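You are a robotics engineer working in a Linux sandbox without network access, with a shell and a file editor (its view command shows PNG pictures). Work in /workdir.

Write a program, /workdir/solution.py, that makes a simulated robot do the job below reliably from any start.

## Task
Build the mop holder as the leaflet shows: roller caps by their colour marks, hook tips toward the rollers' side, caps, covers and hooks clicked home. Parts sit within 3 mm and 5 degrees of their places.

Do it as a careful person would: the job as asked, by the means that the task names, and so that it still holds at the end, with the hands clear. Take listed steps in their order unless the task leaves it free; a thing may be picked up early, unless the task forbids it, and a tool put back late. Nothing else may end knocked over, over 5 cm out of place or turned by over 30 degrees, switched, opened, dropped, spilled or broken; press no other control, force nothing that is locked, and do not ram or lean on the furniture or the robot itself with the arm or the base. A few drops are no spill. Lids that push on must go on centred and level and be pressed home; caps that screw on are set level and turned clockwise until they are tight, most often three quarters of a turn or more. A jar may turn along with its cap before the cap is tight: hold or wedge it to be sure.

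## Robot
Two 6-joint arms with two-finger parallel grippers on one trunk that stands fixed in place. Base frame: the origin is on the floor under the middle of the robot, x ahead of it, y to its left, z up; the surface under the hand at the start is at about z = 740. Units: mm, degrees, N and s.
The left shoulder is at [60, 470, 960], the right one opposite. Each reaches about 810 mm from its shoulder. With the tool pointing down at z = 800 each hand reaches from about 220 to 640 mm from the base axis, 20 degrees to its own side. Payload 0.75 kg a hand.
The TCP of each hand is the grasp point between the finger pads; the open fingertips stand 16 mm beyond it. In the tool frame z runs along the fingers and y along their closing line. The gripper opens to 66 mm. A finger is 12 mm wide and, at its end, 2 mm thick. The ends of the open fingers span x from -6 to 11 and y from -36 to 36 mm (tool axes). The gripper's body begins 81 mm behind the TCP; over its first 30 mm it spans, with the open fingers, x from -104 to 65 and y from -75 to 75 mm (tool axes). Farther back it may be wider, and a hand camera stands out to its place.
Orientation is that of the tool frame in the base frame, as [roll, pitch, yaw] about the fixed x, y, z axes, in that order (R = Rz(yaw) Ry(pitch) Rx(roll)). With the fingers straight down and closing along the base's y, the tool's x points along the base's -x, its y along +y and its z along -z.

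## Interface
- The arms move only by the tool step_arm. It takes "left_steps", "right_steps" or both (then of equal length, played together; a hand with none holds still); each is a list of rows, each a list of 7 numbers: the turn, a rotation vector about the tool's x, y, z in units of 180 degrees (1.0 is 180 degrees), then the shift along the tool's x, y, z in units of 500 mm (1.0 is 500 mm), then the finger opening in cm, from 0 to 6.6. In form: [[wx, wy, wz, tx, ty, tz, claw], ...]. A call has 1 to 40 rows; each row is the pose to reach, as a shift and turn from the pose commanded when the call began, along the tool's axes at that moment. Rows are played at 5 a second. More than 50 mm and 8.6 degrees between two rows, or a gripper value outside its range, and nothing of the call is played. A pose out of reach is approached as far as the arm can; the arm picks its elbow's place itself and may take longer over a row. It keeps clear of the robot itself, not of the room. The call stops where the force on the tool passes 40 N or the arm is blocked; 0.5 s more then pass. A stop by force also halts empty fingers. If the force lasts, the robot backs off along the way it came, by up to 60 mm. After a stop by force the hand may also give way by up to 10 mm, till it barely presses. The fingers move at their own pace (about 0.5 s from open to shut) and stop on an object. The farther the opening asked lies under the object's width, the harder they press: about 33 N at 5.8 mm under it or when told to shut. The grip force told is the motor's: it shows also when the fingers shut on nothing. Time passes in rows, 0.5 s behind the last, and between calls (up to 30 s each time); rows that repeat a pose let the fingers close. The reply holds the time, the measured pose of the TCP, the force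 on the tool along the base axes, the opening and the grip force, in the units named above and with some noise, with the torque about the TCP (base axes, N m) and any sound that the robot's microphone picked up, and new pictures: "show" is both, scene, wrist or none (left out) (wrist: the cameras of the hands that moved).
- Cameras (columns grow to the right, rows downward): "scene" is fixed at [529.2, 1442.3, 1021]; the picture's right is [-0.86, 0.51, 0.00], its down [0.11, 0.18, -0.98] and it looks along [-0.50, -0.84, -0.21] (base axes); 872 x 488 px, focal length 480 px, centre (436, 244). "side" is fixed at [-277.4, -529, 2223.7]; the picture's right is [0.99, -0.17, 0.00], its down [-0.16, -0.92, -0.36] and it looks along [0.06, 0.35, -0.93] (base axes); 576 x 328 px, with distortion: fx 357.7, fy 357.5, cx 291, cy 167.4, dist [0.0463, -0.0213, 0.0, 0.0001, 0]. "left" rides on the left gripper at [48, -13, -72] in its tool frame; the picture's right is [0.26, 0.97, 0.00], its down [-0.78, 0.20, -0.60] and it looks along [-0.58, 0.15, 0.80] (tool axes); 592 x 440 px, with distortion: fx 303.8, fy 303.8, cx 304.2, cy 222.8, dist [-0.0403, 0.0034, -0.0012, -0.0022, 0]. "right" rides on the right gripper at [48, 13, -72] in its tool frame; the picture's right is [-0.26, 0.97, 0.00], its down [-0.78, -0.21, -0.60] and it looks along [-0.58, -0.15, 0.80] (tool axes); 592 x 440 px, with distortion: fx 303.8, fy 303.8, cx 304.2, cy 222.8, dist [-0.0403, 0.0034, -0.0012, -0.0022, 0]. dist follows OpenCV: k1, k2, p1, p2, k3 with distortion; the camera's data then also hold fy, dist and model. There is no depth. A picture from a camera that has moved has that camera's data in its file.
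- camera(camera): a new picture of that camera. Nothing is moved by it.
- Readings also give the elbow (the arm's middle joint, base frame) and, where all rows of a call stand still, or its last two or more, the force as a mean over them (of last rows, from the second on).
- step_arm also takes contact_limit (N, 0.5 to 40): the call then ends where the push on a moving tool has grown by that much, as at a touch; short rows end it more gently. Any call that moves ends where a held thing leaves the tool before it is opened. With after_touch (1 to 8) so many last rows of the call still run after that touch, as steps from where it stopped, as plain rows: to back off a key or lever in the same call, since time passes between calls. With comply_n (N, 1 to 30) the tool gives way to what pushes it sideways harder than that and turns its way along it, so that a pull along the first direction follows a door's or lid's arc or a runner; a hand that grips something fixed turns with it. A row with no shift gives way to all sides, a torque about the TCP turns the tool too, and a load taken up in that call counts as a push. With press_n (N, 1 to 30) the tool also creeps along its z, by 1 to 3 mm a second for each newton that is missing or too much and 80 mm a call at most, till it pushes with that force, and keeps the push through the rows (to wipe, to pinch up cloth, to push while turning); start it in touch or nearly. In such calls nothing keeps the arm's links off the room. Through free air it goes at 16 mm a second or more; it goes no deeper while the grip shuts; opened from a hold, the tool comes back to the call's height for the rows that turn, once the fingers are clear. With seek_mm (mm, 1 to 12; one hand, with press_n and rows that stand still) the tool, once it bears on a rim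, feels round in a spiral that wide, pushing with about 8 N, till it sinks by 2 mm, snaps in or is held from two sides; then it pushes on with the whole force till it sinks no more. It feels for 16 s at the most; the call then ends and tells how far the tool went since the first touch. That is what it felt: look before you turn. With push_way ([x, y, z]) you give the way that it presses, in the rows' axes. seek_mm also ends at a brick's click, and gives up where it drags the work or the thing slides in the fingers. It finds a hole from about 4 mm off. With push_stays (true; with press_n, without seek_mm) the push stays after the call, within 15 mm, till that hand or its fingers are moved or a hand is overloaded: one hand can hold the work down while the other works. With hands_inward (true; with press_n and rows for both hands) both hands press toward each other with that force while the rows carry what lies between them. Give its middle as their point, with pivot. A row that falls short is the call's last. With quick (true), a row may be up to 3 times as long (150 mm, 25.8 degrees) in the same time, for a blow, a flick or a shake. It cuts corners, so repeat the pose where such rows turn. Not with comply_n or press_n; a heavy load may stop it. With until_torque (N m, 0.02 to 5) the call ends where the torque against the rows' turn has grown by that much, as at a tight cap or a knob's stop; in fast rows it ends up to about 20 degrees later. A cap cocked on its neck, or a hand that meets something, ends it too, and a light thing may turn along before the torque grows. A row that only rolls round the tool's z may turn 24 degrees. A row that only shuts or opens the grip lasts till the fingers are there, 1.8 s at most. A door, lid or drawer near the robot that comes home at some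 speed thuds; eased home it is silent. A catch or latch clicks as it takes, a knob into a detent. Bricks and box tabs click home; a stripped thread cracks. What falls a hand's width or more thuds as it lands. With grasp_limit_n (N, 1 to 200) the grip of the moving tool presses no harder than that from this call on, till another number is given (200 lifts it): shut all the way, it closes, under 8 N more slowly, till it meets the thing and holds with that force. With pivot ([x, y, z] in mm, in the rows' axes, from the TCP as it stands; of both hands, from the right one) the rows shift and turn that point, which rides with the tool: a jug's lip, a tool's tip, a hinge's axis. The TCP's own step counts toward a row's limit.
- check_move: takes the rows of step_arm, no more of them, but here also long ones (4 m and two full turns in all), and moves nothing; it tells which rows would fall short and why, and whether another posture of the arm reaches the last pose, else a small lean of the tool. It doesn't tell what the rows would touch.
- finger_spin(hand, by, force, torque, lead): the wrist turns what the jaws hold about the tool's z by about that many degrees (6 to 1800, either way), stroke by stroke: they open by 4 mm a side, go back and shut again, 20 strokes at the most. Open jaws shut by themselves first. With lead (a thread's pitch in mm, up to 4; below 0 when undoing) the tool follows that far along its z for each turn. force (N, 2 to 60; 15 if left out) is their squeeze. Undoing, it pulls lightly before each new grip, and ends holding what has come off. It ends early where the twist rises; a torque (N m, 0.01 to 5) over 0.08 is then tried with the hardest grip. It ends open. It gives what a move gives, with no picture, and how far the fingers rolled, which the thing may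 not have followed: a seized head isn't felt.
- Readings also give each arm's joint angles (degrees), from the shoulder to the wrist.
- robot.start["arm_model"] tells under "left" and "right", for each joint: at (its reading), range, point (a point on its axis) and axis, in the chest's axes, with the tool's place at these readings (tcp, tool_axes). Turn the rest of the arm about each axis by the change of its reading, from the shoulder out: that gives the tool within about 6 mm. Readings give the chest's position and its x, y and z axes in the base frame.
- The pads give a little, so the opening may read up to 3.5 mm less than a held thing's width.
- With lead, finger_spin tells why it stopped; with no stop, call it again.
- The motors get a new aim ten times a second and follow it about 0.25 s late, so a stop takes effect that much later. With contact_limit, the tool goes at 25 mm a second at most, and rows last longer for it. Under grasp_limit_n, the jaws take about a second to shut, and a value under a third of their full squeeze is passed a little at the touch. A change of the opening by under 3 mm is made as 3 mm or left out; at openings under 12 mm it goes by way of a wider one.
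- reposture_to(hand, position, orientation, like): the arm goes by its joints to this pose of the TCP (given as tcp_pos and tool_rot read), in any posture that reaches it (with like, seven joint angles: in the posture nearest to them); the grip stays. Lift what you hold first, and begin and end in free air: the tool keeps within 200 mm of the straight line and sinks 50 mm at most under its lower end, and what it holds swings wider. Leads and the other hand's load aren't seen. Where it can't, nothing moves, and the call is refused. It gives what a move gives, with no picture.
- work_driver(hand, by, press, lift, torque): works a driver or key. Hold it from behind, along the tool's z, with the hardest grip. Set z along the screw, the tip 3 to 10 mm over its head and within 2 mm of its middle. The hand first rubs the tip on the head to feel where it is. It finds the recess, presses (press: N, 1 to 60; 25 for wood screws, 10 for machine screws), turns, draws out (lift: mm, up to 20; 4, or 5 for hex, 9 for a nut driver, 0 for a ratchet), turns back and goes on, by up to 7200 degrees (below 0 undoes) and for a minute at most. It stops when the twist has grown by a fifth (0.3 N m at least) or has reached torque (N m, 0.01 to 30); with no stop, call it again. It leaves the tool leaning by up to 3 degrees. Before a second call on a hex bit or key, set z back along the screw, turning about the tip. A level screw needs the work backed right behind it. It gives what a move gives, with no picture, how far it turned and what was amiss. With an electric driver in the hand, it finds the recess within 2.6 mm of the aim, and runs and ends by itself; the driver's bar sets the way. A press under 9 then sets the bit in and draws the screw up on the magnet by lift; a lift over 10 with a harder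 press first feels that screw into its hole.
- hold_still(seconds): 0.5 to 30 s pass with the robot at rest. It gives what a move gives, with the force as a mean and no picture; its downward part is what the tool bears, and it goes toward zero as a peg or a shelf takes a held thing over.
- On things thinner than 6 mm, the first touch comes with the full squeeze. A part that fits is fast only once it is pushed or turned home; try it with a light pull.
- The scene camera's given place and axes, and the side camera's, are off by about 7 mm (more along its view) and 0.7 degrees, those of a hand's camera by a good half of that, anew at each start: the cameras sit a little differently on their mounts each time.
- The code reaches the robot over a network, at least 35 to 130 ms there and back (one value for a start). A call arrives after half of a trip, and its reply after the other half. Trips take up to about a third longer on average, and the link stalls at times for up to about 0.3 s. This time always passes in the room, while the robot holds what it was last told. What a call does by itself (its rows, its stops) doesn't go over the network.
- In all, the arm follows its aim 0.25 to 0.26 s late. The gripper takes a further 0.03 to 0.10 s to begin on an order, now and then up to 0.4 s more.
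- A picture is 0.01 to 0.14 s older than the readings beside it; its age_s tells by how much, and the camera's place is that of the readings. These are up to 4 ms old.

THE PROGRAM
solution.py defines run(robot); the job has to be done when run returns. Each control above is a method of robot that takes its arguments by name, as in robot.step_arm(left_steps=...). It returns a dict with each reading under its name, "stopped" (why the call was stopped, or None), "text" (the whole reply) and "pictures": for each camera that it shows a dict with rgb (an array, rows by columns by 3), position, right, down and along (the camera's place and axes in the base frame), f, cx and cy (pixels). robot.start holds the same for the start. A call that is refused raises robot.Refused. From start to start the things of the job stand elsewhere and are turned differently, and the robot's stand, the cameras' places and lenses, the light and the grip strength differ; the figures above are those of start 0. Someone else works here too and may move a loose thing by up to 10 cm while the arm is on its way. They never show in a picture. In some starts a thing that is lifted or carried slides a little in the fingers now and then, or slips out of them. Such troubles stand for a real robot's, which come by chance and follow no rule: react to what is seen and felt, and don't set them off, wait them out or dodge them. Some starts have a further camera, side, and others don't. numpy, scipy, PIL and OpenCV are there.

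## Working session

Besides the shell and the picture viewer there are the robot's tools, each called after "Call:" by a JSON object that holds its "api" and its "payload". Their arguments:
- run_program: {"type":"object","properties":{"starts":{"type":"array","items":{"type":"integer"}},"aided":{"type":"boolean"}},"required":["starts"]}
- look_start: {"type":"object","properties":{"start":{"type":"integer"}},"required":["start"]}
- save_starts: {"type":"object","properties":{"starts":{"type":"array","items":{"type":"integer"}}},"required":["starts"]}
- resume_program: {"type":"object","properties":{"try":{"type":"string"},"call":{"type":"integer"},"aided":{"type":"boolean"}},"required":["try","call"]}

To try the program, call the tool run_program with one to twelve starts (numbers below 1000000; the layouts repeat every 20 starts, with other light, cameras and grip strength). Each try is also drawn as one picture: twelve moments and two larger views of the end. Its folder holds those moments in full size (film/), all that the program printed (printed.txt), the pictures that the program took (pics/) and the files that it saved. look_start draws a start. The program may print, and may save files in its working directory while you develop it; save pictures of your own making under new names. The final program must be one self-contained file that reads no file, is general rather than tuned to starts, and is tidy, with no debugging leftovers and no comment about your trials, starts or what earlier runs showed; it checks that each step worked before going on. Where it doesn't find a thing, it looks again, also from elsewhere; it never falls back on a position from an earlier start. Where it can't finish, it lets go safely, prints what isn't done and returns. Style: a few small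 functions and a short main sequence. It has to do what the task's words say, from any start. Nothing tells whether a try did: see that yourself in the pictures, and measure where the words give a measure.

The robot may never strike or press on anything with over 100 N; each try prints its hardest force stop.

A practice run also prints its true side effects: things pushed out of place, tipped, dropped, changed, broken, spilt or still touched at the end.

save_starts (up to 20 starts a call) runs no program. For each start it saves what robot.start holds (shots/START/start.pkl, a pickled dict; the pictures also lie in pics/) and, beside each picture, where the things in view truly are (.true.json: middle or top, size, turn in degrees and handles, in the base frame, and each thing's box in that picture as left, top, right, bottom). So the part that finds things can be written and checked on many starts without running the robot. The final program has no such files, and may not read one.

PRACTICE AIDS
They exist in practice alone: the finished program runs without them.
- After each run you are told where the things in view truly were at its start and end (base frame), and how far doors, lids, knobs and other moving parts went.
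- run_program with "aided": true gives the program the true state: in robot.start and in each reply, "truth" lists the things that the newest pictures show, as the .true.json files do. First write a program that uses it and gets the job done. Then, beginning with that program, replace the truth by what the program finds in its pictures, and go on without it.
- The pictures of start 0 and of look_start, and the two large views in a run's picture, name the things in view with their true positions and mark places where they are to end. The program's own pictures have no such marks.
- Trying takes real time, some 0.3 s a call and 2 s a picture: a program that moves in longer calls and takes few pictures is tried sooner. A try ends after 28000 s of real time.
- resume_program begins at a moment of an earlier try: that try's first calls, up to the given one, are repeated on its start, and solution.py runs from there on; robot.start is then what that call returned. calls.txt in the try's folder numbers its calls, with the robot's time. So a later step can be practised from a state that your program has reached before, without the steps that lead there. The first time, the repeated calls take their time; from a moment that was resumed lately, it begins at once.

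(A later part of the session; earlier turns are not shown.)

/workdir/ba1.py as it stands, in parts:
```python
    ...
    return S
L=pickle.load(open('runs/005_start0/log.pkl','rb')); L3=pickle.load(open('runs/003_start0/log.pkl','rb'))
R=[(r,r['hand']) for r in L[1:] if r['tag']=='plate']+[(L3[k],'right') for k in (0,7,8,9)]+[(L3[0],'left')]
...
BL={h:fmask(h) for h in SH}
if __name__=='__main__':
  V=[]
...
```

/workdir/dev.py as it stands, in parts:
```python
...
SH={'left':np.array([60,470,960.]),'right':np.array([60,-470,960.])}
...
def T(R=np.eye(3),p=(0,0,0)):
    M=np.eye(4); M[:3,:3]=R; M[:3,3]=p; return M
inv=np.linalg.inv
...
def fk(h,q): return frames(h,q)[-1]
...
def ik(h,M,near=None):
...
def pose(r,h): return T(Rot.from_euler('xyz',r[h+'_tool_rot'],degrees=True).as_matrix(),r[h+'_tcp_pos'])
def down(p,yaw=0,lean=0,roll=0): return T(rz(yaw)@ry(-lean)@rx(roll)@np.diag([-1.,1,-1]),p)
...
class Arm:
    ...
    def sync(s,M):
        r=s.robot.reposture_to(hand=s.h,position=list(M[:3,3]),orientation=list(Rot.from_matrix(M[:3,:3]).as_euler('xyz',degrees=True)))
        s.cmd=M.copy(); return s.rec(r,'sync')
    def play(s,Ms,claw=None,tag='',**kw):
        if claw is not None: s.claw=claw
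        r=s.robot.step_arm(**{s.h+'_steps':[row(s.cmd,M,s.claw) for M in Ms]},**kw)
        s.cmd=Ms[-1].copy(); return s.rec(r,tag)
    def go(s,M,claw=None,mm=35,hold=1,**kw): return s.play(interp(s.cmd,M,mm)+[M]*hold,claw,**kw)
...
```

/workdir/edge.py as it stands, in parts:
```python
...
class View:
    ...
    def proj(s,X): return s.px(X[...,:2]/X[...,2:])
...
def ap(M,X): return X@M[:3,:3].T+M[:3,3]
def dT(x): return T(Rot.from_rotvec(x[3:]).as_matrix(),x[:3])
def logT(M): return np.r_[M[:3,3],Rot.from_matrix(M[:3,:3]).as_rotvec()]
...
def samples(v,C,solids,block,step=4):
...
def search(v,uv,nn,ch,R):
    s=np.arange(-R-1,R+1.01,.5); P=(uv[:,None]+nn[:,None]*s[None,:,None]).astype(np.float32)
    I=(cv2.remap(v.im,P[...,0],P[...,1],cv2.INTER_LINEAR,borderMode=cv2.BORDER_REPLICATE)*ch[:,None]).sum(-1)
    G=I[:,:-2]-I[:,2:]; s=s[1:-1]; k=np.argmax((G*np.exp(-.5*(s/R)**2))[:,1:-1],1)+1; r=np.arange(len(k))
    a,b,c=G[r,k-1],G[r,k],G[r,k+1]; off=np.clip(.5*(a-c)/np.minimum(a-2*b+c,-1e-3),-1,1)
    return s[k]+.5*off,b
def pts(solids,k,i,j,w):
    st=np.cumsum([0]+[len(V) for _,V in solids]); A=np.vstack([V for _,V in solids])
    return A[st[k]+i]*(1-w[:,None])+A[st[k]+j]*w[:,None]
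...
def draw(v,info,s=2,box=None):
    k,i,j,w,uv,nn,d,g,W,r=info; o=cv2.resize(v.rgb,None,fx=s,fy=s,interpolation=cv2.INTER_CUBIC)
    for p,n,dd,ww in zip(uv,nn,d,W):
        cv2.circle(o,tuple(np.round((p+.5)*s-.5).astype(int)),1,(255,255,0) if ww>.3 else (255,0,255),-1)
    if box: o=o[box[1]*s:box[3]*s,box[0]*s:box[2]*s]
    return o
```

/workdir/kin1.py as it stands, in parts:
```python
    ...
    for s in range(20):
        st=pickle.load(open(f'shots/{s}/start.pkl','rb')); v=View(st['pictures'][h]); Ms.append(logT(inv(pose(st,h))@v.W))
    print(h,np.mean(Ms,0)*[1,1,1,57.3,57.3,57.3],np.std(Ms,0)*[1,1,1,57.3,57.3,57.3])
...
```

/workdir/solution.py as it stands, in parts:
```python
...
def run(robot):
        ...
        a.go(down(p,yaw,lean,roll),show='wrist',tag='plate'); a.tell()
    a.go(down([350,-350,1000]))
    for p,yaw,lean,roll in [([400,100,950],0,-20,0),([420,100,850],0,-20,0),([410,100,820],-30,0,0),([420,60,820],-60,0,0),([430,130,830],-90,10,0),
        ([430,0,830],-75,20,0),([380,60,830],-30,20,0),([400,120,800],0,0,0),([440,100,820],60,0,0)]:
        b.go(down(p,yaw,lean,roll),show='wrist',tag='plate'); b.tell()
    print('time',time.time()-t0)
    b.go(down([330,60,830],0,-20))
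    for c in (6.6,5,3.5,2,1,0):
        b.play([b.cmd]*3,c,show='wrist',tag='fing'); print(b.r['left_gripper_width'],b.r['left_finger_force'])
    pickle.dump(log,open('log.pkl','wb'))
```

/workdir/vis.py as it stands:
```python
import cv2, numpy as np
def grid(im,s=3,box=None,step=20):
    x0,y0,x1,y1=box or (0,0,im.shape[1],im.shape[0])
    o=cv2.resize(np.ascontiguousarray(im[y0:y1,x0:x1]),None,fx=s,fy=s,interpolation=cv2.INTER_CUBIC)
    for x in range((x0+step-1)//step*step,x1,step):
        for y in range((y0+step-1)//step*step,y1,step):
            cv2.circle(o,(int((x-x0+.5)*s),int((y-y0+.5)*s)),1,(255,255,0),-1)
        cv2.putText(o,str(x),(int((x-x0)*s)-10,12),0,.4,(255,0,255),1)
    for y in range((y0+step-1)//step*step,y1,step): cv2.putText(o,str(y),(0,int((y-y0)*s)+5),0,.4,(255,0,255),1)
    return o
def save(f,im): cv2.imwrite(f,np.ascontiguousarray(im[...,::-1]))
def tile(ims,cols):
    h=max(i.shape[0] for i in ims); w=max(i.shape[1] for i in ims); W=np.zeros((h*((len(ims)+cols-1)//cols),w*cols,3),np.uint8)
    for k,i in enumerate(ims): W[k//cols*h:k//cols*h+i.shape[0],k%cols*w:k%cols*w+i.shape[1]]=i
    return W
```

View /workdir/v/a.png

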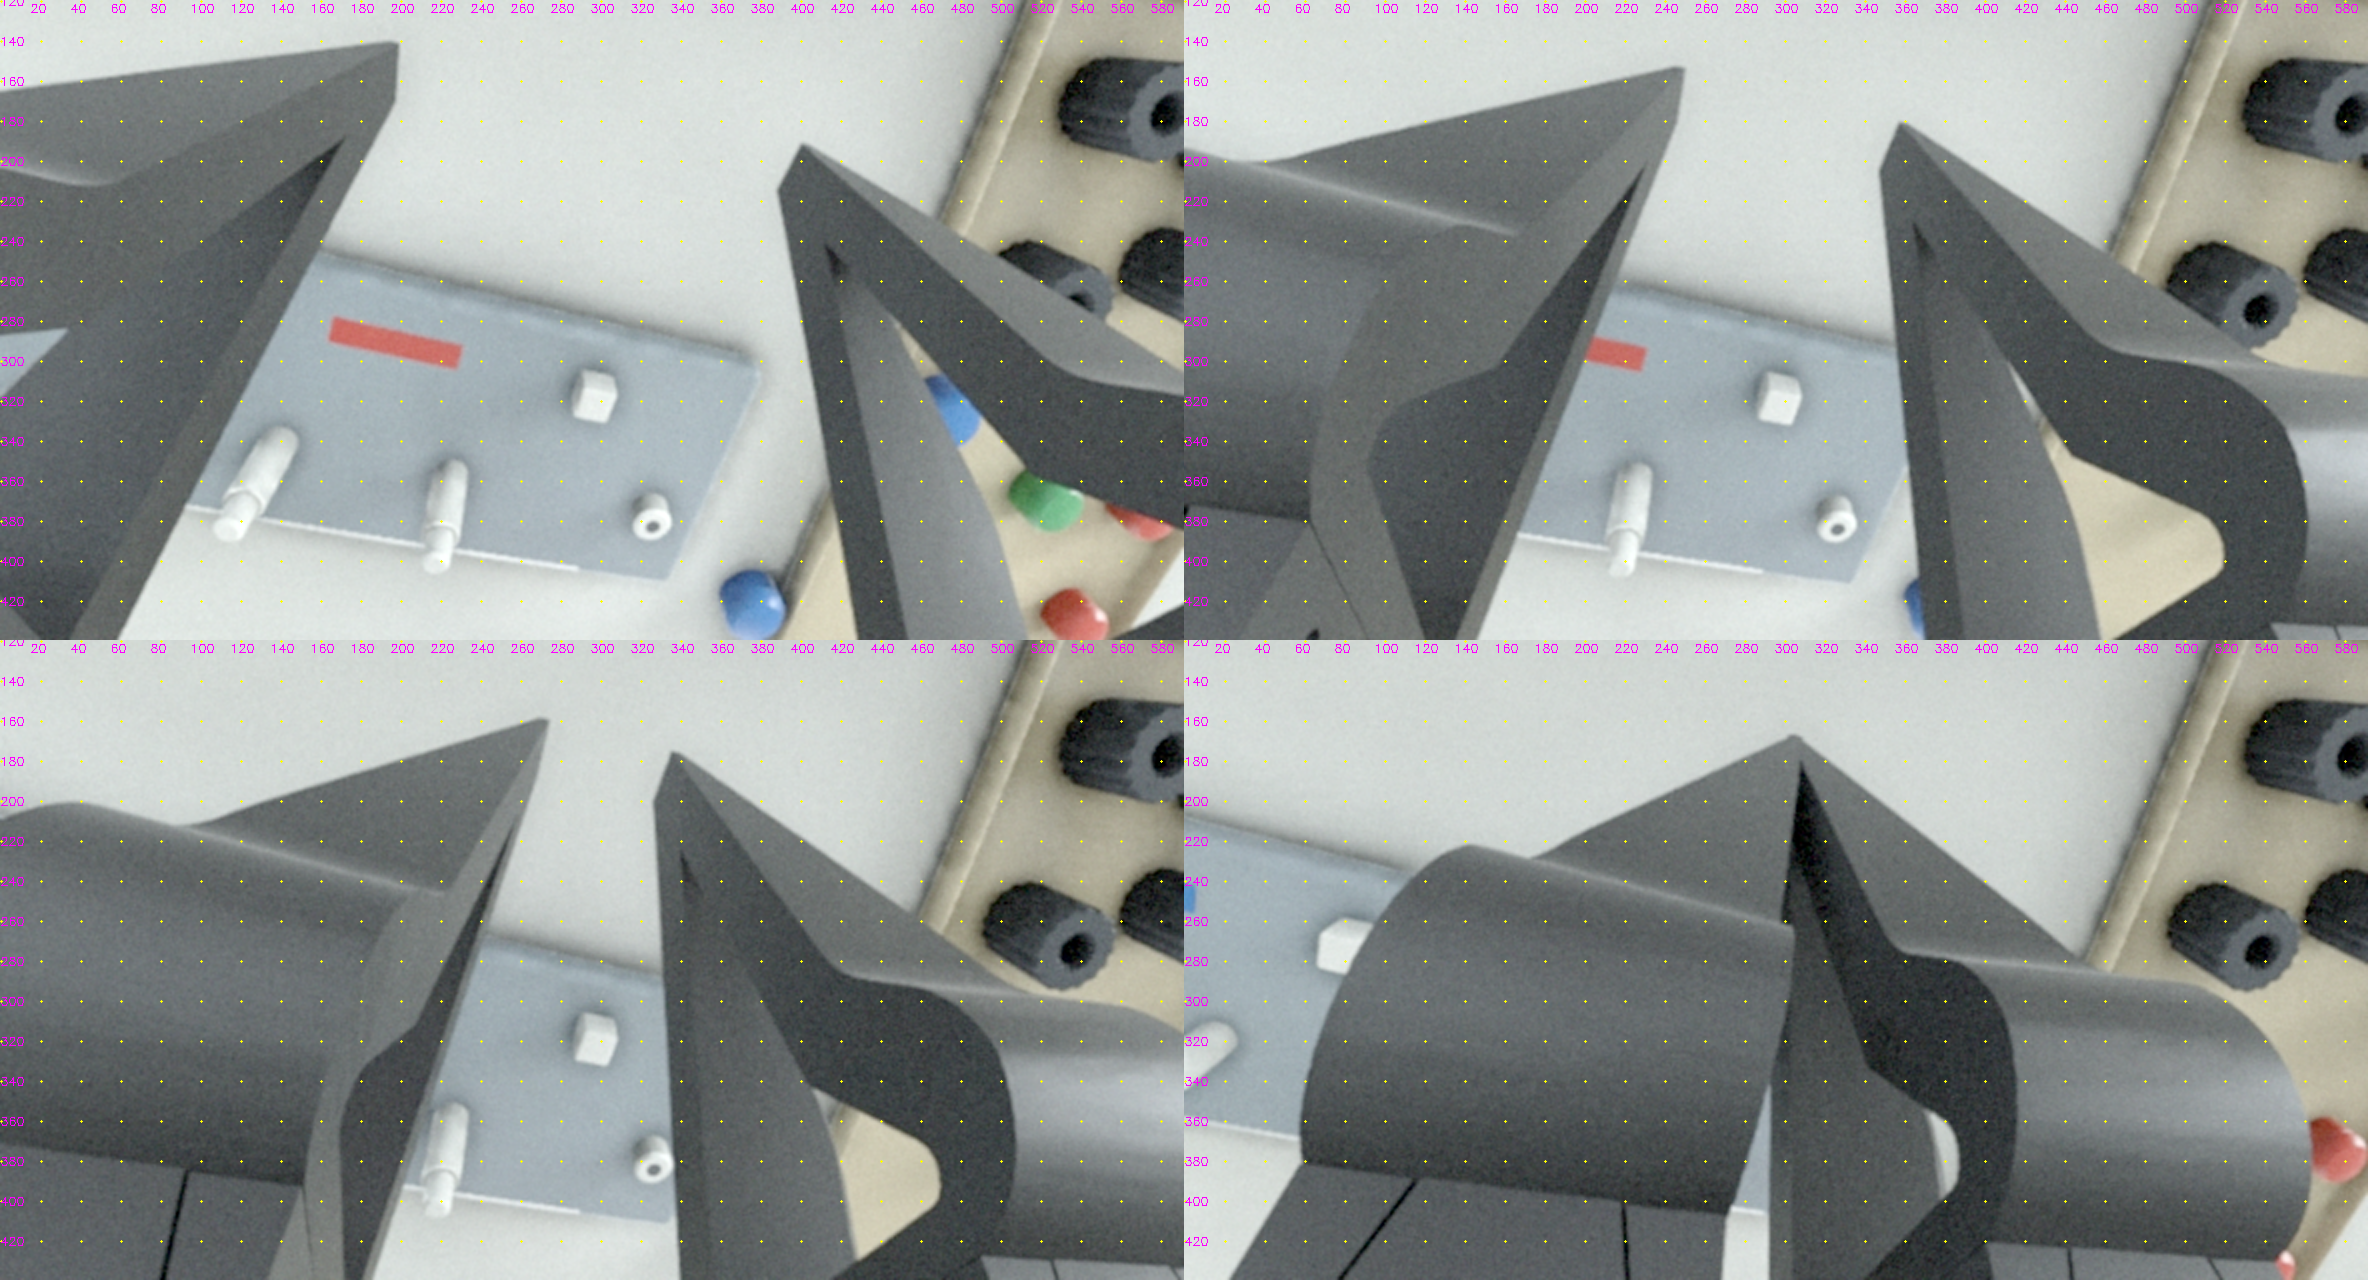

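View /workdir/v/b.png

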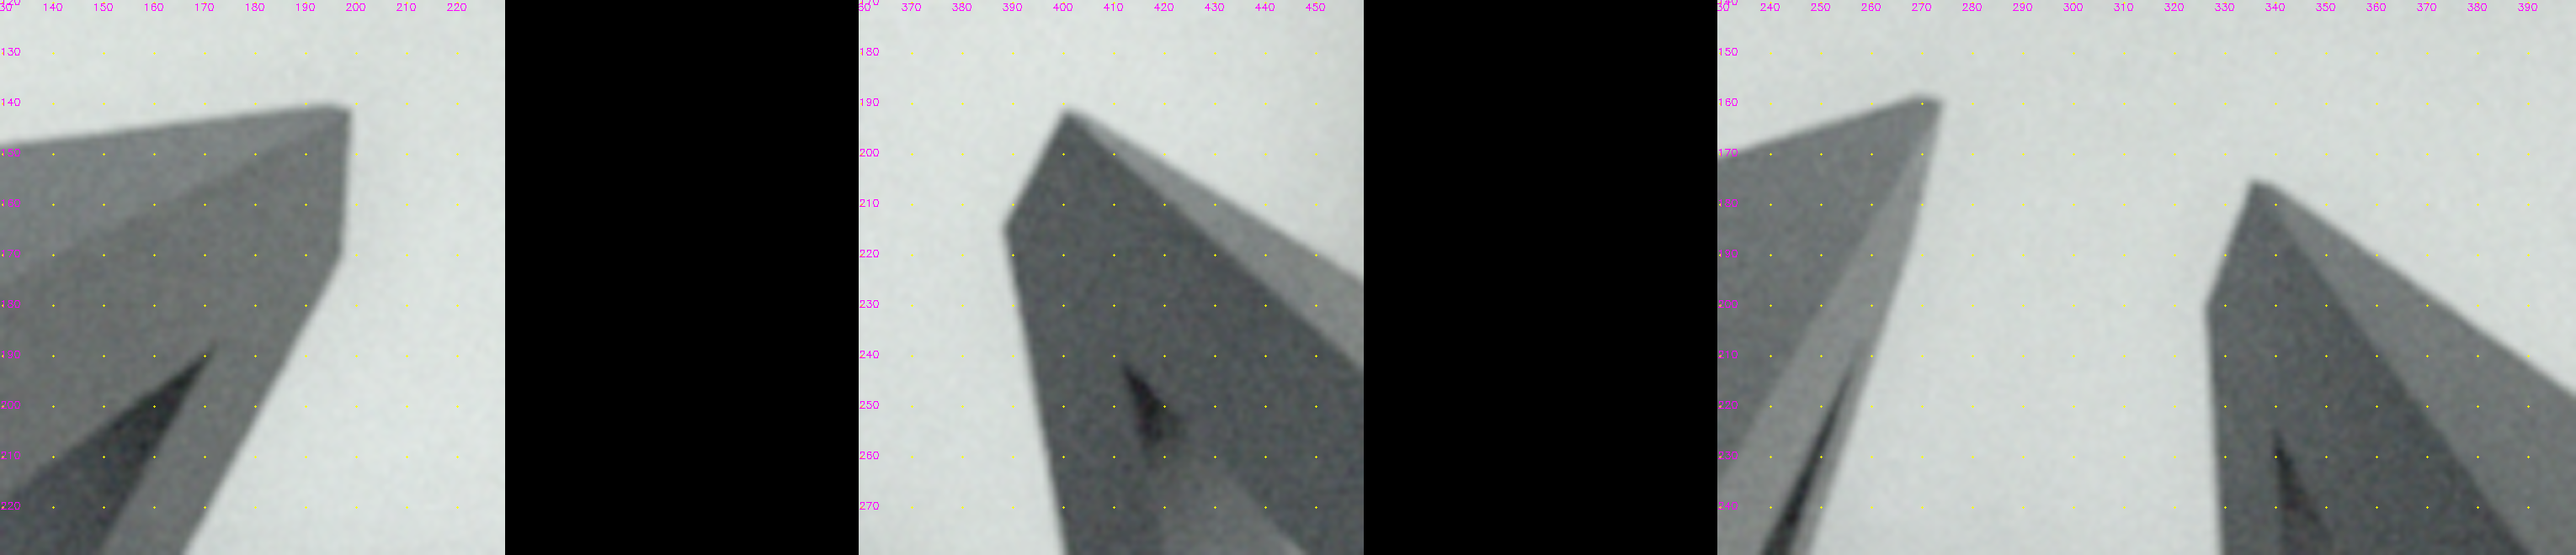

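```bash
cd /workdir; cat > fing.py <<'E'
from edge import *
from scipy.optimize import least_squares
par=dict(xa=6,xb=-6,zt=16,yi=0,yt=1.3,xc=20,xd=-14,yb=0,yo=18,xe=20,zb2=16)
def fingers(p,w):
    S=[]
    for s in (-1,1):
        V=np.array([(p['xa'],p['yi'],p['zt']),(p['xb'],p['yi'],p['zb2']),(p['xa'],p['yt'],p['zt']),(p['xb'],p['yt'],p['zb2']),(p['xc'],p['yb'],-30),(p['xd'],p['yb'],-30),(p['xe'],p['yo'],-30),(p['xd'],p['yo'],-30)],float)
        V[:,1]=s*(V[:,1]+w/2); S.append(('dark',V))
    return S
def reg(v,C,w):
    m=np.zeros((440,592),np.uint8)
    for s in (-1,1):
        c=v.proj(ap(C,np.array([[0,s*w/2,16.]])))[0]; cv2.circle(m,tuple(c.astype(int)),110,1,-1)
    return m==0
if __name__=='__main__':
  L=pickle.load(open('runs/005_start0/log.pkl','rb')); V=[]
  for r in L[1:]:
    if r['tag']=='fing' and r['left_gripper_width']>5:
        v=View(r['pictures']['left']); v.w=round(r['left_gripper_width']); v.M=inv(pose(r,'left'))@v.W; v.g=0; v.h='left'; V.append(v)
  g=0
  for s in range(20):
    st=pickle.load(open(f'shots/{s}/start.pkl','rb'))
    for h in SH:
        g+=1; v=View(st['pictures'][h]); v.w=66; v.M=inv(pose(st,h))@v.W; v.g=g; v.h=h; V.append(v)
  # init from hand-picked
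  def res(x):
    p={**par,**dict(zip(('xc','xd','yo'),x[3:6]))}; r=[]
    for v,O in ((V[0],[(199,141),(197,170),(400.5,191.5),(388,215)]),(V[3],[(274,159),(269,184),(335,175),(326,200)])):
        S=fingers(p,v.w); r.append(v.proj(ap(inv(v.M),np.vstack([S[0][1][:2],S[1][1][:2]])+x[:3]))-O)
    return np.ravel(r)
  s=least_squares(res,[0,0,0,20,-14,18]); print(s.x,s.fun)
  for v in V: v.C=inv(v.M)
  for v in V[:5]: v.C=inv(v.M)@T(p=s.x[:3])
  def step(Vs,Rr,names):
    S0={v:fingers(par,v.w) for v in Vs}; rows=[]; n=len(names); G=sorted({v.g for v in Vs}); H=np.zeros((n+6*len(G),)*2); b=np.zeros(len(H))
    for v in Vs:
        S=S0[v]; k,i,j,w,uv,nn,ch=samples(v,v.C,S,reg(v,v.C,v.w),3); d,gg=search(v,uv,nn,ch,Rr); X0=pts(S,k,i,j,w); X=ap(v.C,X0)
        a=np.c_[nn,-(nn*X[:,:2]).sum(1)/X[:,2]]*v.f/X[:,2:]; J=np.c_[a,np.cross(X,a)]
        A=np.zeros((len(k),len(H))); o=n+6*G.index(v.g); A[:,o:o+6]=J
        for m,nm in enumerate(names): A[:,m]=(((pts(fingers({**par,nm:par[nm]+.01},v.w),k,i,j,w)-X0)/.01@v.C[:3,:3].T)*a).sum(1)
        W=np.clip(gg/10,0,1)**2/(1+(d/(Rr*.4))**2)**2; H+=A.T@(A*W[:,None]); b+=A.T@(W*d); v.info=(k,i,j,w,uv,nn,d,gg,W,d)
    H[:n,:n]+=np.eye(n)*.01
    for m,gid in enumerate(G):
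        v=[v for v in Vs if v.g==gid][0]; P=np.diag([3.**-2]*3+[np.radians(.25)**-2]*3); o=n+6*m; H[o:o+6,o:o+6]+=P; b[o:o+6]-=P@logT(v.C@v.M)
    x=np.linalg.solve(H,b)
    for m,nm in enumerate(names): par[nm]+=x[m]
    for v in Vs: o=n+6*G.index(v.g); v.C=dT(x[o:o+6])@v.C
  for Rr in (30,30,20,20,12,8,8,5,5,3,3): step(V[:5],Rr,['xd','yo'])
  for Rr in (5,3,3): step(V[:5],Rr,['xd','yo','xe','yt','yb','yi','xb'])
  for Rr in (30,30,20,20,12,8,8,5,5,3,3): step(V,Rr,[])
  for Rr in (3,3,3,2,2,2): step(V,Rr,['xd','yo','xe','yt','yb','yi','xb','xa','zt','zb2'])
  print({n:round(float(e),2) for n,e in par.items()})
  for h in SH:
    E=np.array([np.r_[inv(v.C)[:3,3],np.degrees(logT(inv(v.C)@inv(v.M))[3:]),v.M[:3,3]] for v in V[5:] if v.h==h]); print(h,E.mean(0),E.std(0),E[0], np.corrcoef(E.T)[[0,1,2],[6,7,8]])
  print(np.array([np.median(np.abs(v.info[-1])) for v in V]))
  save('v/a.png',tile([draw(V[n],V[n].info,2,(60,100,532,330)) for n in (0,3,6,10)],2))
E
python3 fing.py
```

```text
[  0.23  -2.42   1.5   20.   -14.    18.  ] [ 0.53 -2.21  0.2   3.3  -0.27 -3.22 -2.45  1.43  1.53 -2.37 -0.82  4.93  1.48 -3.33 -0.62  2.02]
{'xa': 8.67, 'xb': -1.33, 'zt': 17.11, 'yi': 0.1, 'yt': 1.86, 'xc': 20.0, 'xd': -17.48, 'yb': 4.36, 'yo': 21.66, 'xe': 18.34, 'zb2': 17.15}
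left [ 48.43 -12.13 -71.44  -0.02   0.02  -0.09  48.35 -12.76 -70.91] [2.86 1.98 4.   0.11 0.15 0.21 0.55 0.87 0.23] [ 50.48 -11.89 -70.5   -0.03   0.05  -0.24  47.82 -14.11 -70.59] [-0.21 -0.23  0.11]
right [ 48.15  12.46 -71.13  -0.02  -0.03  -0.01  48.37  12.79 -71.68] [2.96 2.13 4.08 0.15 0.14 0.14 0.94 0.71 0.25] [ 46.23  12.24 -61.81  -0.12  -0.02  -0.1   46.77  13.63 -71.42] [-0.07 -0.28  0.14]
[0.34 0.23 0.3  0.54 0.32 0.1  0.08 0.08 0.08 0.09 0.11 0.1  0.11 0.08 0.12 0.11 0.09 0.1  0.09 0.08 0.07 0.1  0.08 0.08 0.07 0.1  0.07 0.11 0.11 0.09 0.1  0.09 0.08
 0.08 0.1  0.12 0.11 0.12 0.09 0.09 0.1  0.13 0.07 0.1  0.11]
```

View /workdir/v/a.png

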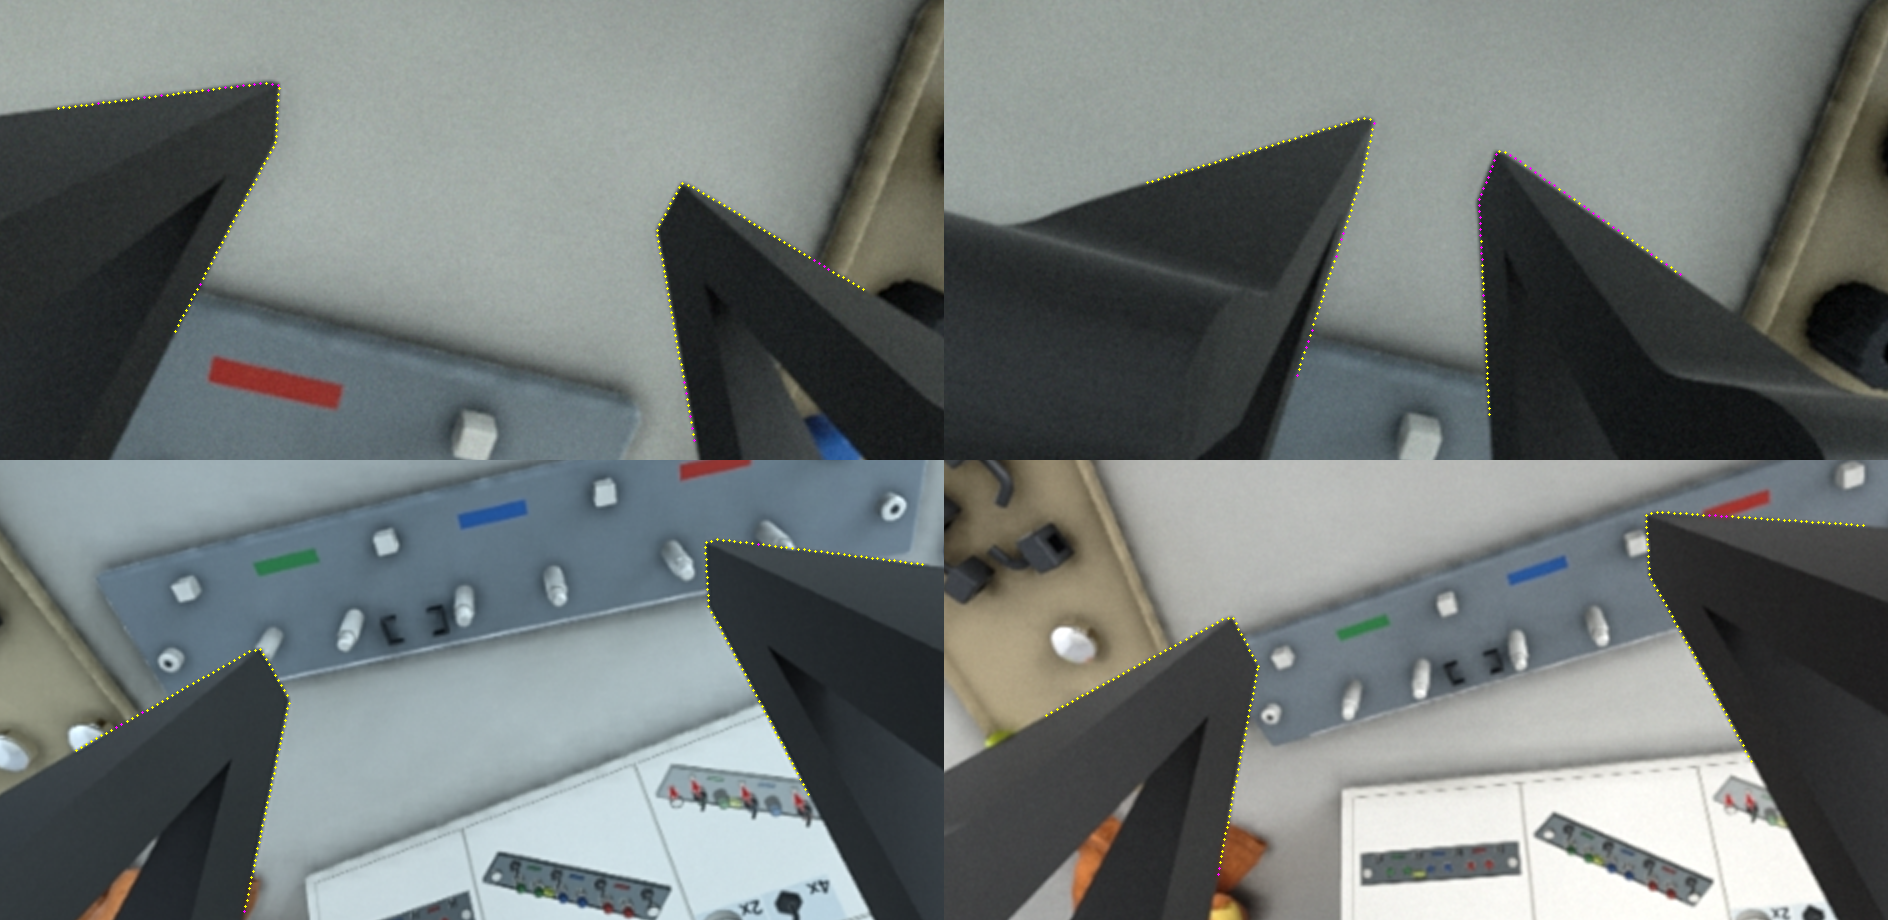

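```bash
cd /workdir; cat > solution.py <<'E'
import sys; sys.path.insert(0,'/workdir')
from dev import *
def run(robot):
    log=[robot.start]; t0=time.time()
    a=Arm(robot,'right',log); b=Arm(robot,'left',log)
    b.sync(down([350,350,1000]))
    a.sync(down([420,-150,900],30))
    sc=np.array([.25,1,.6,.4,.5,.4])
    for n,M in enumerate((down([400,-30,880],30,10),down([380,-400,860],0))):
        a.go(M); q=ik('right',M)
        for s in [0,0,0,0]+list(np.arange(-.4,-4.1,-.4))+[-4]*4+list(np.arange(-3.6,0.1,.4))+[0]*3+[-1.2]*4+[-3,-3,-3.2,-3.2,-3.4,-3.4,-3.5,-3.6,-3.7,-2,-1,-1,-.9,-.8,-.7,-.6,-.5,-.4]:
            a.play([fk('right',q+s*sc)],tag='id%d'%n)
    print('time',time.time()-t0)
    pickle.dump(log,open('log.pkl','wb'))
E
```

```text
(no output)
```

Call:
{"api": "run_program", "payload": {"starts": [1,2,3], "aided": true}}

```text
start 1: the program ran to its end; ended at 96 s after 110 calls; force stops 0; side effects: none; picture: runs/006_start1/film.png
truly, at the start (base frame, mm): mop holder plate middle [548.0, 14.0, 763.0], turned -100.0 degrees; rubber roller middle [319.0, 407.0, 756.0], turned 63.0 degrees; rubber roller middle [340.0, 350.0, 756.0], turned 97.0 degrees; rubber roller middle [346.0, 301.0, 756.0], turned 97.0 degrees; rubber roller middle [422.0, 408.0, 756.0], turned 103.0 degrees; rubber roller middle [400.0, 358.0, 756.0], turned 97.0 degrees; rubber roller middle [406.0, 308.0, 756.0], turned 97.0 degrees; spirit level middle [535.0, -268.0, 751.0], turned -19.0 degrees; red roller cap middle [533.0, 424.0, 752.0], turned 97.0 degrees; red roller cap middle [473.0, 417.0, 752.0], turned 97.0 degrees; blue roller cap middle [511.0, 330.0, 752.0], turned -149.0 degrees; blue roller cap middle [466.0, 306.0,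 752.0], turned 162.0 degrees; green roller cap middle [566.0, 383.0, 752.0], turned -136.0 degrees; green roller cap middle [482.0, 381.0, 752.0], turned -160.0 degrees; cloth hook middle [330.0, -292.0, 766.0], turned -82.0 degrees; cloth hook middle [333.0, -372.0, 766.0], turned -98.0 degrees
truly, at the end (base frame, mm): mop holder plate middle [548.0, 14.0, 763.0], turned -100.0 degrees; rubber roller middle [319.0, 407.0, 756.0], turned 63.0 degrees; rubber roller middle [340.0, 350.0, 756.0], turned 97.0 degrees; rubber roller middle [346.0, 301.0, 756.0], turned 97.0 degrees; rubber roller middle [422.0, 408.0, 756.0], turned 103.0 degrees; rubber roller middle [400.0, 358.0, 756.0], turned 97.0 degrees; rubber roller middle [406.0, 308.0, 756.0], turned 97.0 degrees; spirit level middle [535.0, -268.0, 751.0], turned -19.0 degrees; red roller cap middle [533.0, 424.0, 752.0], turned 97.0 degrees; red roller cap middle [473.0, 417.0, 752.0], turned 97.0 degrees; blue roller cap middle [511.0, 330.0, 752.0], turned -149.0 degrees; blue roller cap middle [466.0, 306.0, 752.0], turned 162.0 degrees; green roller cap middle [566.0, 383.0, 752.0], turned -136.0 degrees; green roller cap middle [482.0, 381.0, 752.0], turned -160.0 degrees; cloth hook middle [330.0, -292.0, 766.0], turned -82.0 degrees; cloth hook middle [333.0, -372.0, 766.0], turned -98.0 degrees
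time 60.082234144210815

start 2: the program ran to its end; ended at 93 s after 110 calls; force stops 0; side effects: none; picture: runs/006_start2/film.png
truly, at the start (base frame, mm): mop holder plate middle [475.0, -92.0, 763.0], turned -78.0 degrees; rubber roller middle [316.0, 311.0, 756.0], turned -2.0 degrees; rubber roller middle [339.0, 267.0, 756.0], turned 96.0 degrees; rubber roller middle [323.0, 199.0, 756.0], turned 37.0 degrees; rubber roller middle [393.0, 323.0, 756.0], turned 96.0 degrees; rubber roller middle [398.0, 273.0, 756.0], turned 96.0 degrees; rubber roller middle [404.0, 224.0, 756.0], turned 96.0 degrees; spirit level middle [535.0, -502.0, 751.0], turned -94.0 degrees; red roller cap middle [550.0, 323.0, 752.0], turned -148.0 degrees; red roller cap middle [472.0, 332.0, 752.0], turned 96.0 degrees; blue roller cap middle [543.0, 239.0, 752.0], turned 96.0 degrees; blue roller cap middle [441.0, 243.0, 752.0], turned -2.0 degrees; green roller cap middle [580.0, 277.0, 752.0], turned 97.0 degrees; green roller cap middle [478.0, 282.0, 752.0], turned 96.0 degrees; cloth hook middle [340.0, -396.0, 755.0], turned 21.0 degrees; cloth hook middle [350.0, -453.0, 755.0], turned -149.0 degrees
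truly, at the end (base frame, mm): mop holder plate middle [475.0, -92.0, 763.0], turned -78.0 degrees; rubber roller middle [316.0, 311.0, 756.0], turned -2.0 degrees; rubber roller middle [339.0, 267.0, 756.0], turned 96.0 degrees; rubber roller middle [323.0, 199.0, 756.0], turned 37.0 degrees; rubber roller middle [393.0, 323.0, 756.0], turned 96.0 degrees; rubber roller middle [398.0, 273.0, 756.0], turned 96.0 degrees; rubber roller middle [404.0, 224.0, 756.0], turned 96.0 degrees; spirit level middle [535.0, -502.0, 751.0], turned -94.0 degrees; red roller cap middle [550.0, 323.0, 752.0], turned -148.0 degrees; red roller cap middle [472.0, 332.0, 752.0], turned 96.0 degrees; blue roller cap middle [543.0, 239.0, 752.0], turned 96.0 degrees; blue roller cap middle [441.0, 243.0, 752.0], turned -2.0 degrees; green roller cap middle [580.0, 277.0, 752.0], turned 97.0 degrees; green roller cap middle [478.0, 282.0, 752.0], turned 96.0 degrees; cloth hook middle [340.0, -396.0, 755.0], turned 21.0 degrees; cloth hook middle [350.0, -453.0, 755.0], turned -149.0 degrees
time 56.82121205329895

start 3: the program ran to its end; ended at 90 s after 110 calls; force stops 0; side effects: none; picture: runs/006_start3/film.png
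truly, at the start (base frame, mm): mop holder plate middle [491.0, -85.0, 763.0], turned 65.0 degrees; rubber roller middle [333.0, 314.0, 756.0], turned 91.0 degrees; rubber roller middle [334.0, 264.0, 756.0], turned 91.0 degrees; rubber roller middle [312.0, 207.0, 756.0], turned 156.0 degrees; rubber roller middle [421.0, 320.0, 756.0], turned 64.0 degrees; rubber roller middle [394.0, 264.0, 756.0], turned 91.0 degrees; rubber roller middle [430.0, 213.0, 756.0], turned -13.0 degrees; spirit level middle [539.0, -507.0, 751.0], turned 179.0 degrees; red roller cap middle [575.0, 329.0, 752.0], turned 44.0 degrees; red roller cap middle [501.0, 327.0, 752.0], turned -108.0 degrees; blue roller cap middle [573.0, 217.0, 752.0], turned 85.0 degrees; blue roller cap middle [474.0, 215.0, 752.0], turned 91.0 degrees; green roller cap middle [562.0, 264.0, 752.0], turned -114.0 degrees; green roller cap middle [474.0, 265.0, 752.0], turned 91.0 degrees; cloth hook middle [372.0, -371.0, 755.0], turned 81.0 degrees; cloth hook middle [380.0, -472.0, 755.0], turned -18.0 degrees
truly, at the end (base frame, mm): mop holder plate middle [491.0, -85.0, 763.0], turned 65.0 degrees; rubber roller middle [333.0, 314.0, 756.0], turned 91.0 degrees; rubber roller middle [334.0, 264.0, 756.0], turned 91.0 degrees; rubber roller middle [312.0, 207.0, 756.0], turned 156.0 degrees; rubber roller middle [421.0, 320.0, 756.0], turned 64.0 degrees; rubber roller middle [394.0, 264.0, 756.0], turned 91.0 degrees; rubber roller middle [430.0, 213.0, 756.0], turned -13.0 degrees; spirit level middle [539.0, -507.0, 751.0], turned 179.0 degrees; red roller cap middle [575.0, 329.0, 752.0], turned 44.0 degrees; red roller cap middle [501.0, 327.0, 752.0], turned -108.0 degrees; blue roller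 cap middle [573.0, 217.0, 752.0], turned 85.0 degrees; blue roller cap middle [474.0, 215.0, 752.0], turned 91.0 degrees; green roller cap middle [562.0, 264.0, 752.0], turned -114.0 degrees; green roller cap middle [474.0, 265.0, 752.0], turned 91.0 degrees; cloth hook middle [372.0, -371.0, 755.0], turned 81.0 degrees; cloth hook middle [380.0, -472.0, 755.0], turned -18.0 degrees
time 54.945602893829346
```

```bash
cd /workdir; ls -ld --time-style=full-iso runs/*; ls -l --time-style=full-iso runs/00[678]*/{log.pkl,solution.py}; python3 -c "import matplotlib; print(matplotlib.__version__)"
```

```text
drwxr-xr-x 3 agent agent 4096 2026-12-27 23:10:24.761775609 +0000 runs/002_start1
drwxr-xr-x 4 agent agent 4096 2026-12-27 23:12:19.849780463 +0000 runs/003_start0
drwxr-xr-x 4 agent agent 4096 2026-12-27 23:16:24.825790796 +0000 runs/004_start0
drwxr-xr-x 4 agent agent 4096 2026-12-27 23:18:19.009795612 +0000 runs/005_start0
drwxr-xr-x 4 agent agent 4096 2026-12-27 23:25:31.801813866 +0000 runs/006_start1
drwxr-xr-x 4 agent agent 4096 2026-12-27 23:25:28.601813731 +0000 runs/006_start2
drwxr-xr-x 4 agent agent 4096 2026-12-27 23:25:27.697813693 +0000 runs/006_start3
-rw-r--r-- 1 agent agent 3898475 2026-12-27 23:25:26.713813652 +0000 runs/006_start1/log.pkl
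-rw-r--r-- 1 agent agent     699 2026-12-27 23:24:26.022045130 +0000 runs/006_start1/solution.py
-rw-r--r-- 1 agent agent 3898585 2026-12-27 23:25:23.557965853 +0000 runs/006_start2/log.pkl
-rw-r--r-- 1 agent agent     699 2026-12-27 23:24:26.166962473 +0000 runs/006_start2/solution.py
-rw-r--r-- 1 agent agent 3898461 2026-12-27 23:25:22.265813464 +0000 runs/006_start3/log.pkl
-rw-r--r-- 1 agent agent     699 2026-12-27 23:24:26.745633327 +0000 runs/006_start3/solution.pyTraceback (most recent call last):
  File "<string>", line 1, in <module>
    import matplotlib; print(matplotlib.__version__)
    ^^^^^^^^^^^^^^^^^
ModuleNotFoundError: No module named 'matplotlib'
```

```bash
cd /workdir; python3 - <<'E'
from dev import *
Ls=[pickle.load(open(f'runs/006_start{s}/log.pkl','rb')) for s in (1,2,3)]
for tag in ('id0','id1'):
    R=[[r for r in L[1:] if r['tag']==tag] for L in Ls]; q0=ik('right',R[0][0]['cmd']); print(q0)
    for k in range(len(R[0])):
        if tag=='id1' and k%3: continue
        print('%5.1f'%(ik('right',R[0][k]['cmd'])-q0)[1],' | '.join(' '.join('%5.2f'%x for x in (ik('right',pose(r[k],'right'))-ik('right',r[k]['cmd']))[:6 if n==0 else 3]) for n,r in enumerate(R)))
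E
```

```text
[53.75 38.92 66.39 -4.4  65.58 25.25]
  0.0 -0.16  0.55  0.61 -0.05  0.17 -0.07 | -0.08  0.31  0.68 |  0.03  0.25  0.97
  0.0 -0.15  0.58  0.54 -0.05  0.21 -0.06 | -0.06  0.34  0.61 |  0.05  0.26  0.90
  0.0 -0.13  0.62  0.51 -0.10  0.11 -0.01 | -0.05  0.39  0.47 |  0.06  0.30  0.84
  0.0 -0.11  0.65  0.44 -0.10  0.15 -0.00 | -0.09  0.37  0.51 |  0.06  0.33  0.78
 -0.4 -0.03  0.97  0.57  0.04  0.21  0.04 |  0.06  0.80  0.47 |  0.12  0.71  1.00
 -0.8  0.06  1.45  0.08  0.18  0.54  0.25 |  0.15  1.20  0.12 |  0.25  1.06  1.05
 -1.2  0.14  1.86  0.27  0.30  0.46 -0.18 |  0.16  1.58  0.37 |  0.20  1.52  0.91
 -1.6  0.12  2.33  0.32  0.41  0.37 -0.12 |  0.21  2.02  0.34 |  0.28  1.91  0.62
 -2.0  0.13  2.66  0.33  0.41  0.50 -0.01 |  0.15  2.32  0.70 |  0.15  2.26  0.79
 -2.4  0.16  2.91  0.45  0.01  0.42  0.11 |  0.13  2.71  0.53 |  0.13  2.68  0.51
 -2.8  0.21  2.65  0.80 -0.03  0.16  0.17 |  0.20  3.06  0.41 |  0.01  2.92  0.48
 -3.2  0.24  2.62  0.77 -0.07  0.06  0.29 |  0.18  2.86  0.59 |  0.07  2.63  0.72
 -3.6  0.21  2.67  0.99  0.01  0.13  0.32 |  0.14  2.70  0.78 |  0.01  2.94  0.39
 -4.0  0.19  2.95  0.64  0.05  0.22  0.45 |  0.11  2.76  0.93 |  0.06  2.96  0.45
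 -4.0  0.17  2.97  0.45  0.07  0.37  0.41 |  0.10  2.78  0.80 |  0.08  2.90  0.39
 -4.0  0.14  2.91  0.42  0.14  0.33  0.34 |  0.11  2.71  0.81 |  0.09  2.86  0.41
 -4.0  0.14  2.87  0.42  0.09  0.28  0.36 |  0.10  2.74  0.69 |  0.11  2.84  0.40
 -4.0  0.15  2.92  0.25  0.07  0.41  0.46 |  0.08  2.63  0.85 |  0.09  2.76  0.50
 -3.6  0.05  2.49  0.00 -0.21  0.19  0.25 | -0.00  2.21  0.61 | -0.03  2.37  0.17
 -3.2 -0.02  1.97 -0.05 -0.14  0.05  0.22 | -0.10  1.88  0.38 | -0.08  1.93  0.12
 -2.8 -0.03  1.59 -0.07 -0.00 -0.08  0.24 | -0.19  1.43  0.40 | -0.17  1.51  0.07
 -2.4 -0.14  1.17 -0.14  0.01  0.15  0.01 | -0.20  1.03  0.22 | -0.01  1.07  0.13
 -2.0 -0.10  0.77 -0.35 -0.17  0.04  0.09 | -0.19  0.66  0.50 | -0.08  0.70 -0.10
 -1.6 -0.18  0.42  0.16  0.08 -0.27 -0.05 | -0.08  0.37  0.43 | -0.12  0.43  0.08
 -1.2 -0.13  0.50 -0.08 -0.17 -0.04  0.02 | -0.13  0.33  0.20 |  0.02  0.54 -0.01
 -0.8 -0.15  0.47 -0.24  0.17 -0.02 -0.04 | -0.09  0.50  0.17 | -0.03  0.67 -0.07
 -0.4 -0.23  0.54 -0.33  0.02  0.14 -0.23 |  0.01  0.21  0.44 | -0.15  0.41  0.19
  0.0 -0.15  0.54 -0.30 -0.17  0.04 -0.16 | -0.08  0.52  0.20 | -0.16  0.69  0.01
  0.0 -0.14  0.52 -0.18 -0.18 -0.05 -0.14 | -0.08  0.53  0.22 | -0.16  0.67  0.09
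  0.0 -0.13  0.59 -0.28 -0.13  0.07 -0.15 | -0.10  0.58  0.16 | -0.17  0.74 -0.00
  0.0 -0.12  0.57 -0.18 -0.13 -0.01 -0.13 | -0.09  0.57  0.19 | -0.17  0.67  0.16
 -1.2  0.20  1.76  0.70  0.27 -0.08  0.02 |  0.08  1.77  0.59 |  0.11  1.89  0.17
 -1.2  0.20  1.78  0.63  0.27 -0.04  0.01 |  0.05  1.71  0.67 |  0.13  1.92  0.09
 -1.2  0.19  1.78  0.58  0.28  0.01 -0.00 |  0.06  1.80  0.49 |  0.08  1.87  0.20
 -1.2  0.18  1.79  0.55  0.28  0.04 -0.02 |  0.05  1.80  0.45 |  0.09  1.83  0.27
 -3.0  0.09  2.98  0.72  0.41  0.41 -0.18 |  0.13  3.03  0.16 |  0.17  3.11  0.11
 -3.0  0.10  2.74  0.71  0.25  0.07 -0.12 |  0.11  2.81  0.24 |  0.17  3.08 -0.07
 -3.2  0.15  3.00  0.49  0.25  0.28 -0.03 |  0.16  2.71  0.36 |  0.14  3.24 -0.33
 -3.2  0.11  2.94  0.53  0.32  0.16 -0.10 |  0.12  2.68  0.36 |  0.07  3.18 -0.41
 -3.4  0.06  2.94  0.41  0.30  0.20 -0.02 |  0.11  2.79  0.22 |  0.12  3.36 -0.58
 -3.4  0.04  2.94  0.31  0.31  0.30 -0.05 |  0.11  2.82  0.03 |  0.12  3.32 -0.58
 -3.5  0.05  3.02  0.29  0.33  0.34 -0.12 |  0.12  2.69  0.16 |  0.09  3.05 -0.45
 -3.6 -0.01  2.82  0.27  0.41  0.00 -0.21 |  0.12  2.70  0.36 |  0.13  2.73  0.06
 -3.7  0.03  2.91  0.28  0.34  0.14 -0.12 |  0.18  2.67  0.26 |  0.16  2.77  0.22
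 -2.0 -0.15  1.10 -0.21 -0.15 -0.45 -0.02 | -0.02  0.96 -0.39 | -0.26  1.16 -0.13
 -1.0 -0.11  0.77 -0.70  0.04  0.10 -0.41 | -0.08  0.29 -0.02 | -0.21  0.49 -0.19
 -1.0 -0.07  0.83 -0.68  0.08  0.12 -0.38 |  0.03  0.33  0.10 | -0.20  0.52 -0.17
 -0.9 -0.08  0.72 -0.17 -0.01 -0.04 -0.34 | -0.01  0.44  0.09 | -0.12  0.42  0.31
 -0.8 -0.01  0.69 -0.16 -0.12 -0.09  0.24 | -0.05  0.39  0.20 | -0.12  0.38  0.22
 -0.7 -0.03  0.57 -0.13 -0.17 -0.21  0.21 | -0.05  0.76  0.03 | -0.14  0.67  0.14
 -0.6 -0.03  0.71 -0.21 -0.14  0.15  0.18 | -0.06  0.66 -0.03 | -0.15  0.56  0.15
 -0.5 -0.01  0.55  0.23 -0.23 -0.10  0.34 |  0.04  0.54  0.05 | -0.18  0.48  0.11
 -0.4 -0.00  0.47  0.40  0.14 -0.24  0.28 |  0.01  0.48 -0.01 | -0.17  0.51  0.03
[ 12.34   7.06 122.39  -0.    50.55  12.34]
  0.0 -0.31  1.95 -0.40 -0.03  0.30 -0.50 |  0.17  1.95 -0.28 |  0.38  1.85 -0.32
  0.0 -0.33  1.88 -0.34 -0.03  0.29 -0.52 |  0.17  1.89 -0.19 |  0.36  1.83 -0.31
 -1.2 -0.06  2.10  0.31  0.28  0.35  0.05 |  0.23  1.93  0.50 |  0.18  2.01  0.23
 -2.4  0.07  2.20  0.34 -0.14  0.22 -0.06 |  0.23  1.84  0.44 |  0.04  1.82  0.57
 -3.6 -0.05  2.23  0.39  0.22  0.24 -0.24 |  0.22  1.99  0.53 |  0.14  1.98  0.62
 -4.0 -0.02  2.18  0.17  0.02  0.28 -0.02 |  0.22  2.08  0.39 | -0.07  2.00  0.41
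 -3.6 -0.03  1.74 -0.17 -0.21  0.02  0.04 |  0.02  1.65  0.09 | -0.03  1.53  0.12
 -2.4  0.03  0.54 -0.27 -0.31 -0.13  0.47 | -0.06  0.44  0.14 | -0.09  0.32 -0.01
 -1.2 -0.27  0.35 -0.07 -0.08 -0.43 -0.33 | -0.03  0.04  0.28 |  0.02  0.28 -0.24
  0.0 -0.11  0.47 -0.19  0.03 -0.18 -0.23 | -0.05  0.23 -0.03 |  0.07  0.18 -0.10
  0.0 -0.08  0.56 -0.22  0.08 -0.04 -0.23 | -0.07  0.24  0.09 |  0.07  0.24  0.02
 -1.2  0.09  1.72  0.50  0.15  0.05 -0.01 |  0.20  1.47  0.66 |  0.25  1.39  0.36
 -3.0  0.35  1.98  0.40 -0.22  0.36  0.40 |  0.12  1.77  0.53 |  0.25  1.80  0.54
 -3.4  0.13  1.99  0.54  0.03  0.23  0.18 | -0.22  1.96  0.55 |  0.27  1.98  0.44
 -3.6  0.09  1.85  0.55  0.08  0.06  0.18 | -0.14  2.04  0.36 |  0.18  1.89  0.44
 -1.0  0.08  0.21 -0.01 -0.40 -0.52  0.34 | -0.13  0.23 -0.07 | -0.24  0.20 -0.25
 -0.8  0.13  0.04  0.25 -0.06 -0.49  0.10 |  0.06  0.27 -0.12 | -0.17  0.37 -0.08
 -0.5  0.07  0.23  0.12 -0.17 -0.16  0.08 |  0.03  0.26 -0.14 |  0.11  0.15 -0.13
```

```bash
cd /workdir; cat > solution.py <<'E'
import sys; sys.path.insert(0,'/workdir')
from dev import *
def run(robot):
    log=[robot.start]; t0=time.time()
    a=Arm(robot,'right',log); b=Arm(robot,'left',log)
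    a.sync(down([400,-100,930],30))
    M=down([400,-100,900],30); a.go(M)
    for name,d,n in (('0.002',(0,.002,0),1),('0.02',(0,.02,0),1),('0.1',(0,.1,0),1),('0.5',(0,.5,0),1),('z0.5',(0,0,-.5),1),('z2x4',(0,0,-.5),4),('z0.5x5',(0,0,-.1),5)):
        for k in range(10):
            a.play([T(p=np.array(d)*(i+1))@a.cmd for i in range(n)],tag=name)
    for k in range(8):
        a.go(T(p=(0,0,-2))@a.cmd,contact_limit=10,tag='cl')
    print('time',time.time()-t0)
    pickle.dump(log,open('log.pkl','wb'))
E
```

```text
(no output)
```

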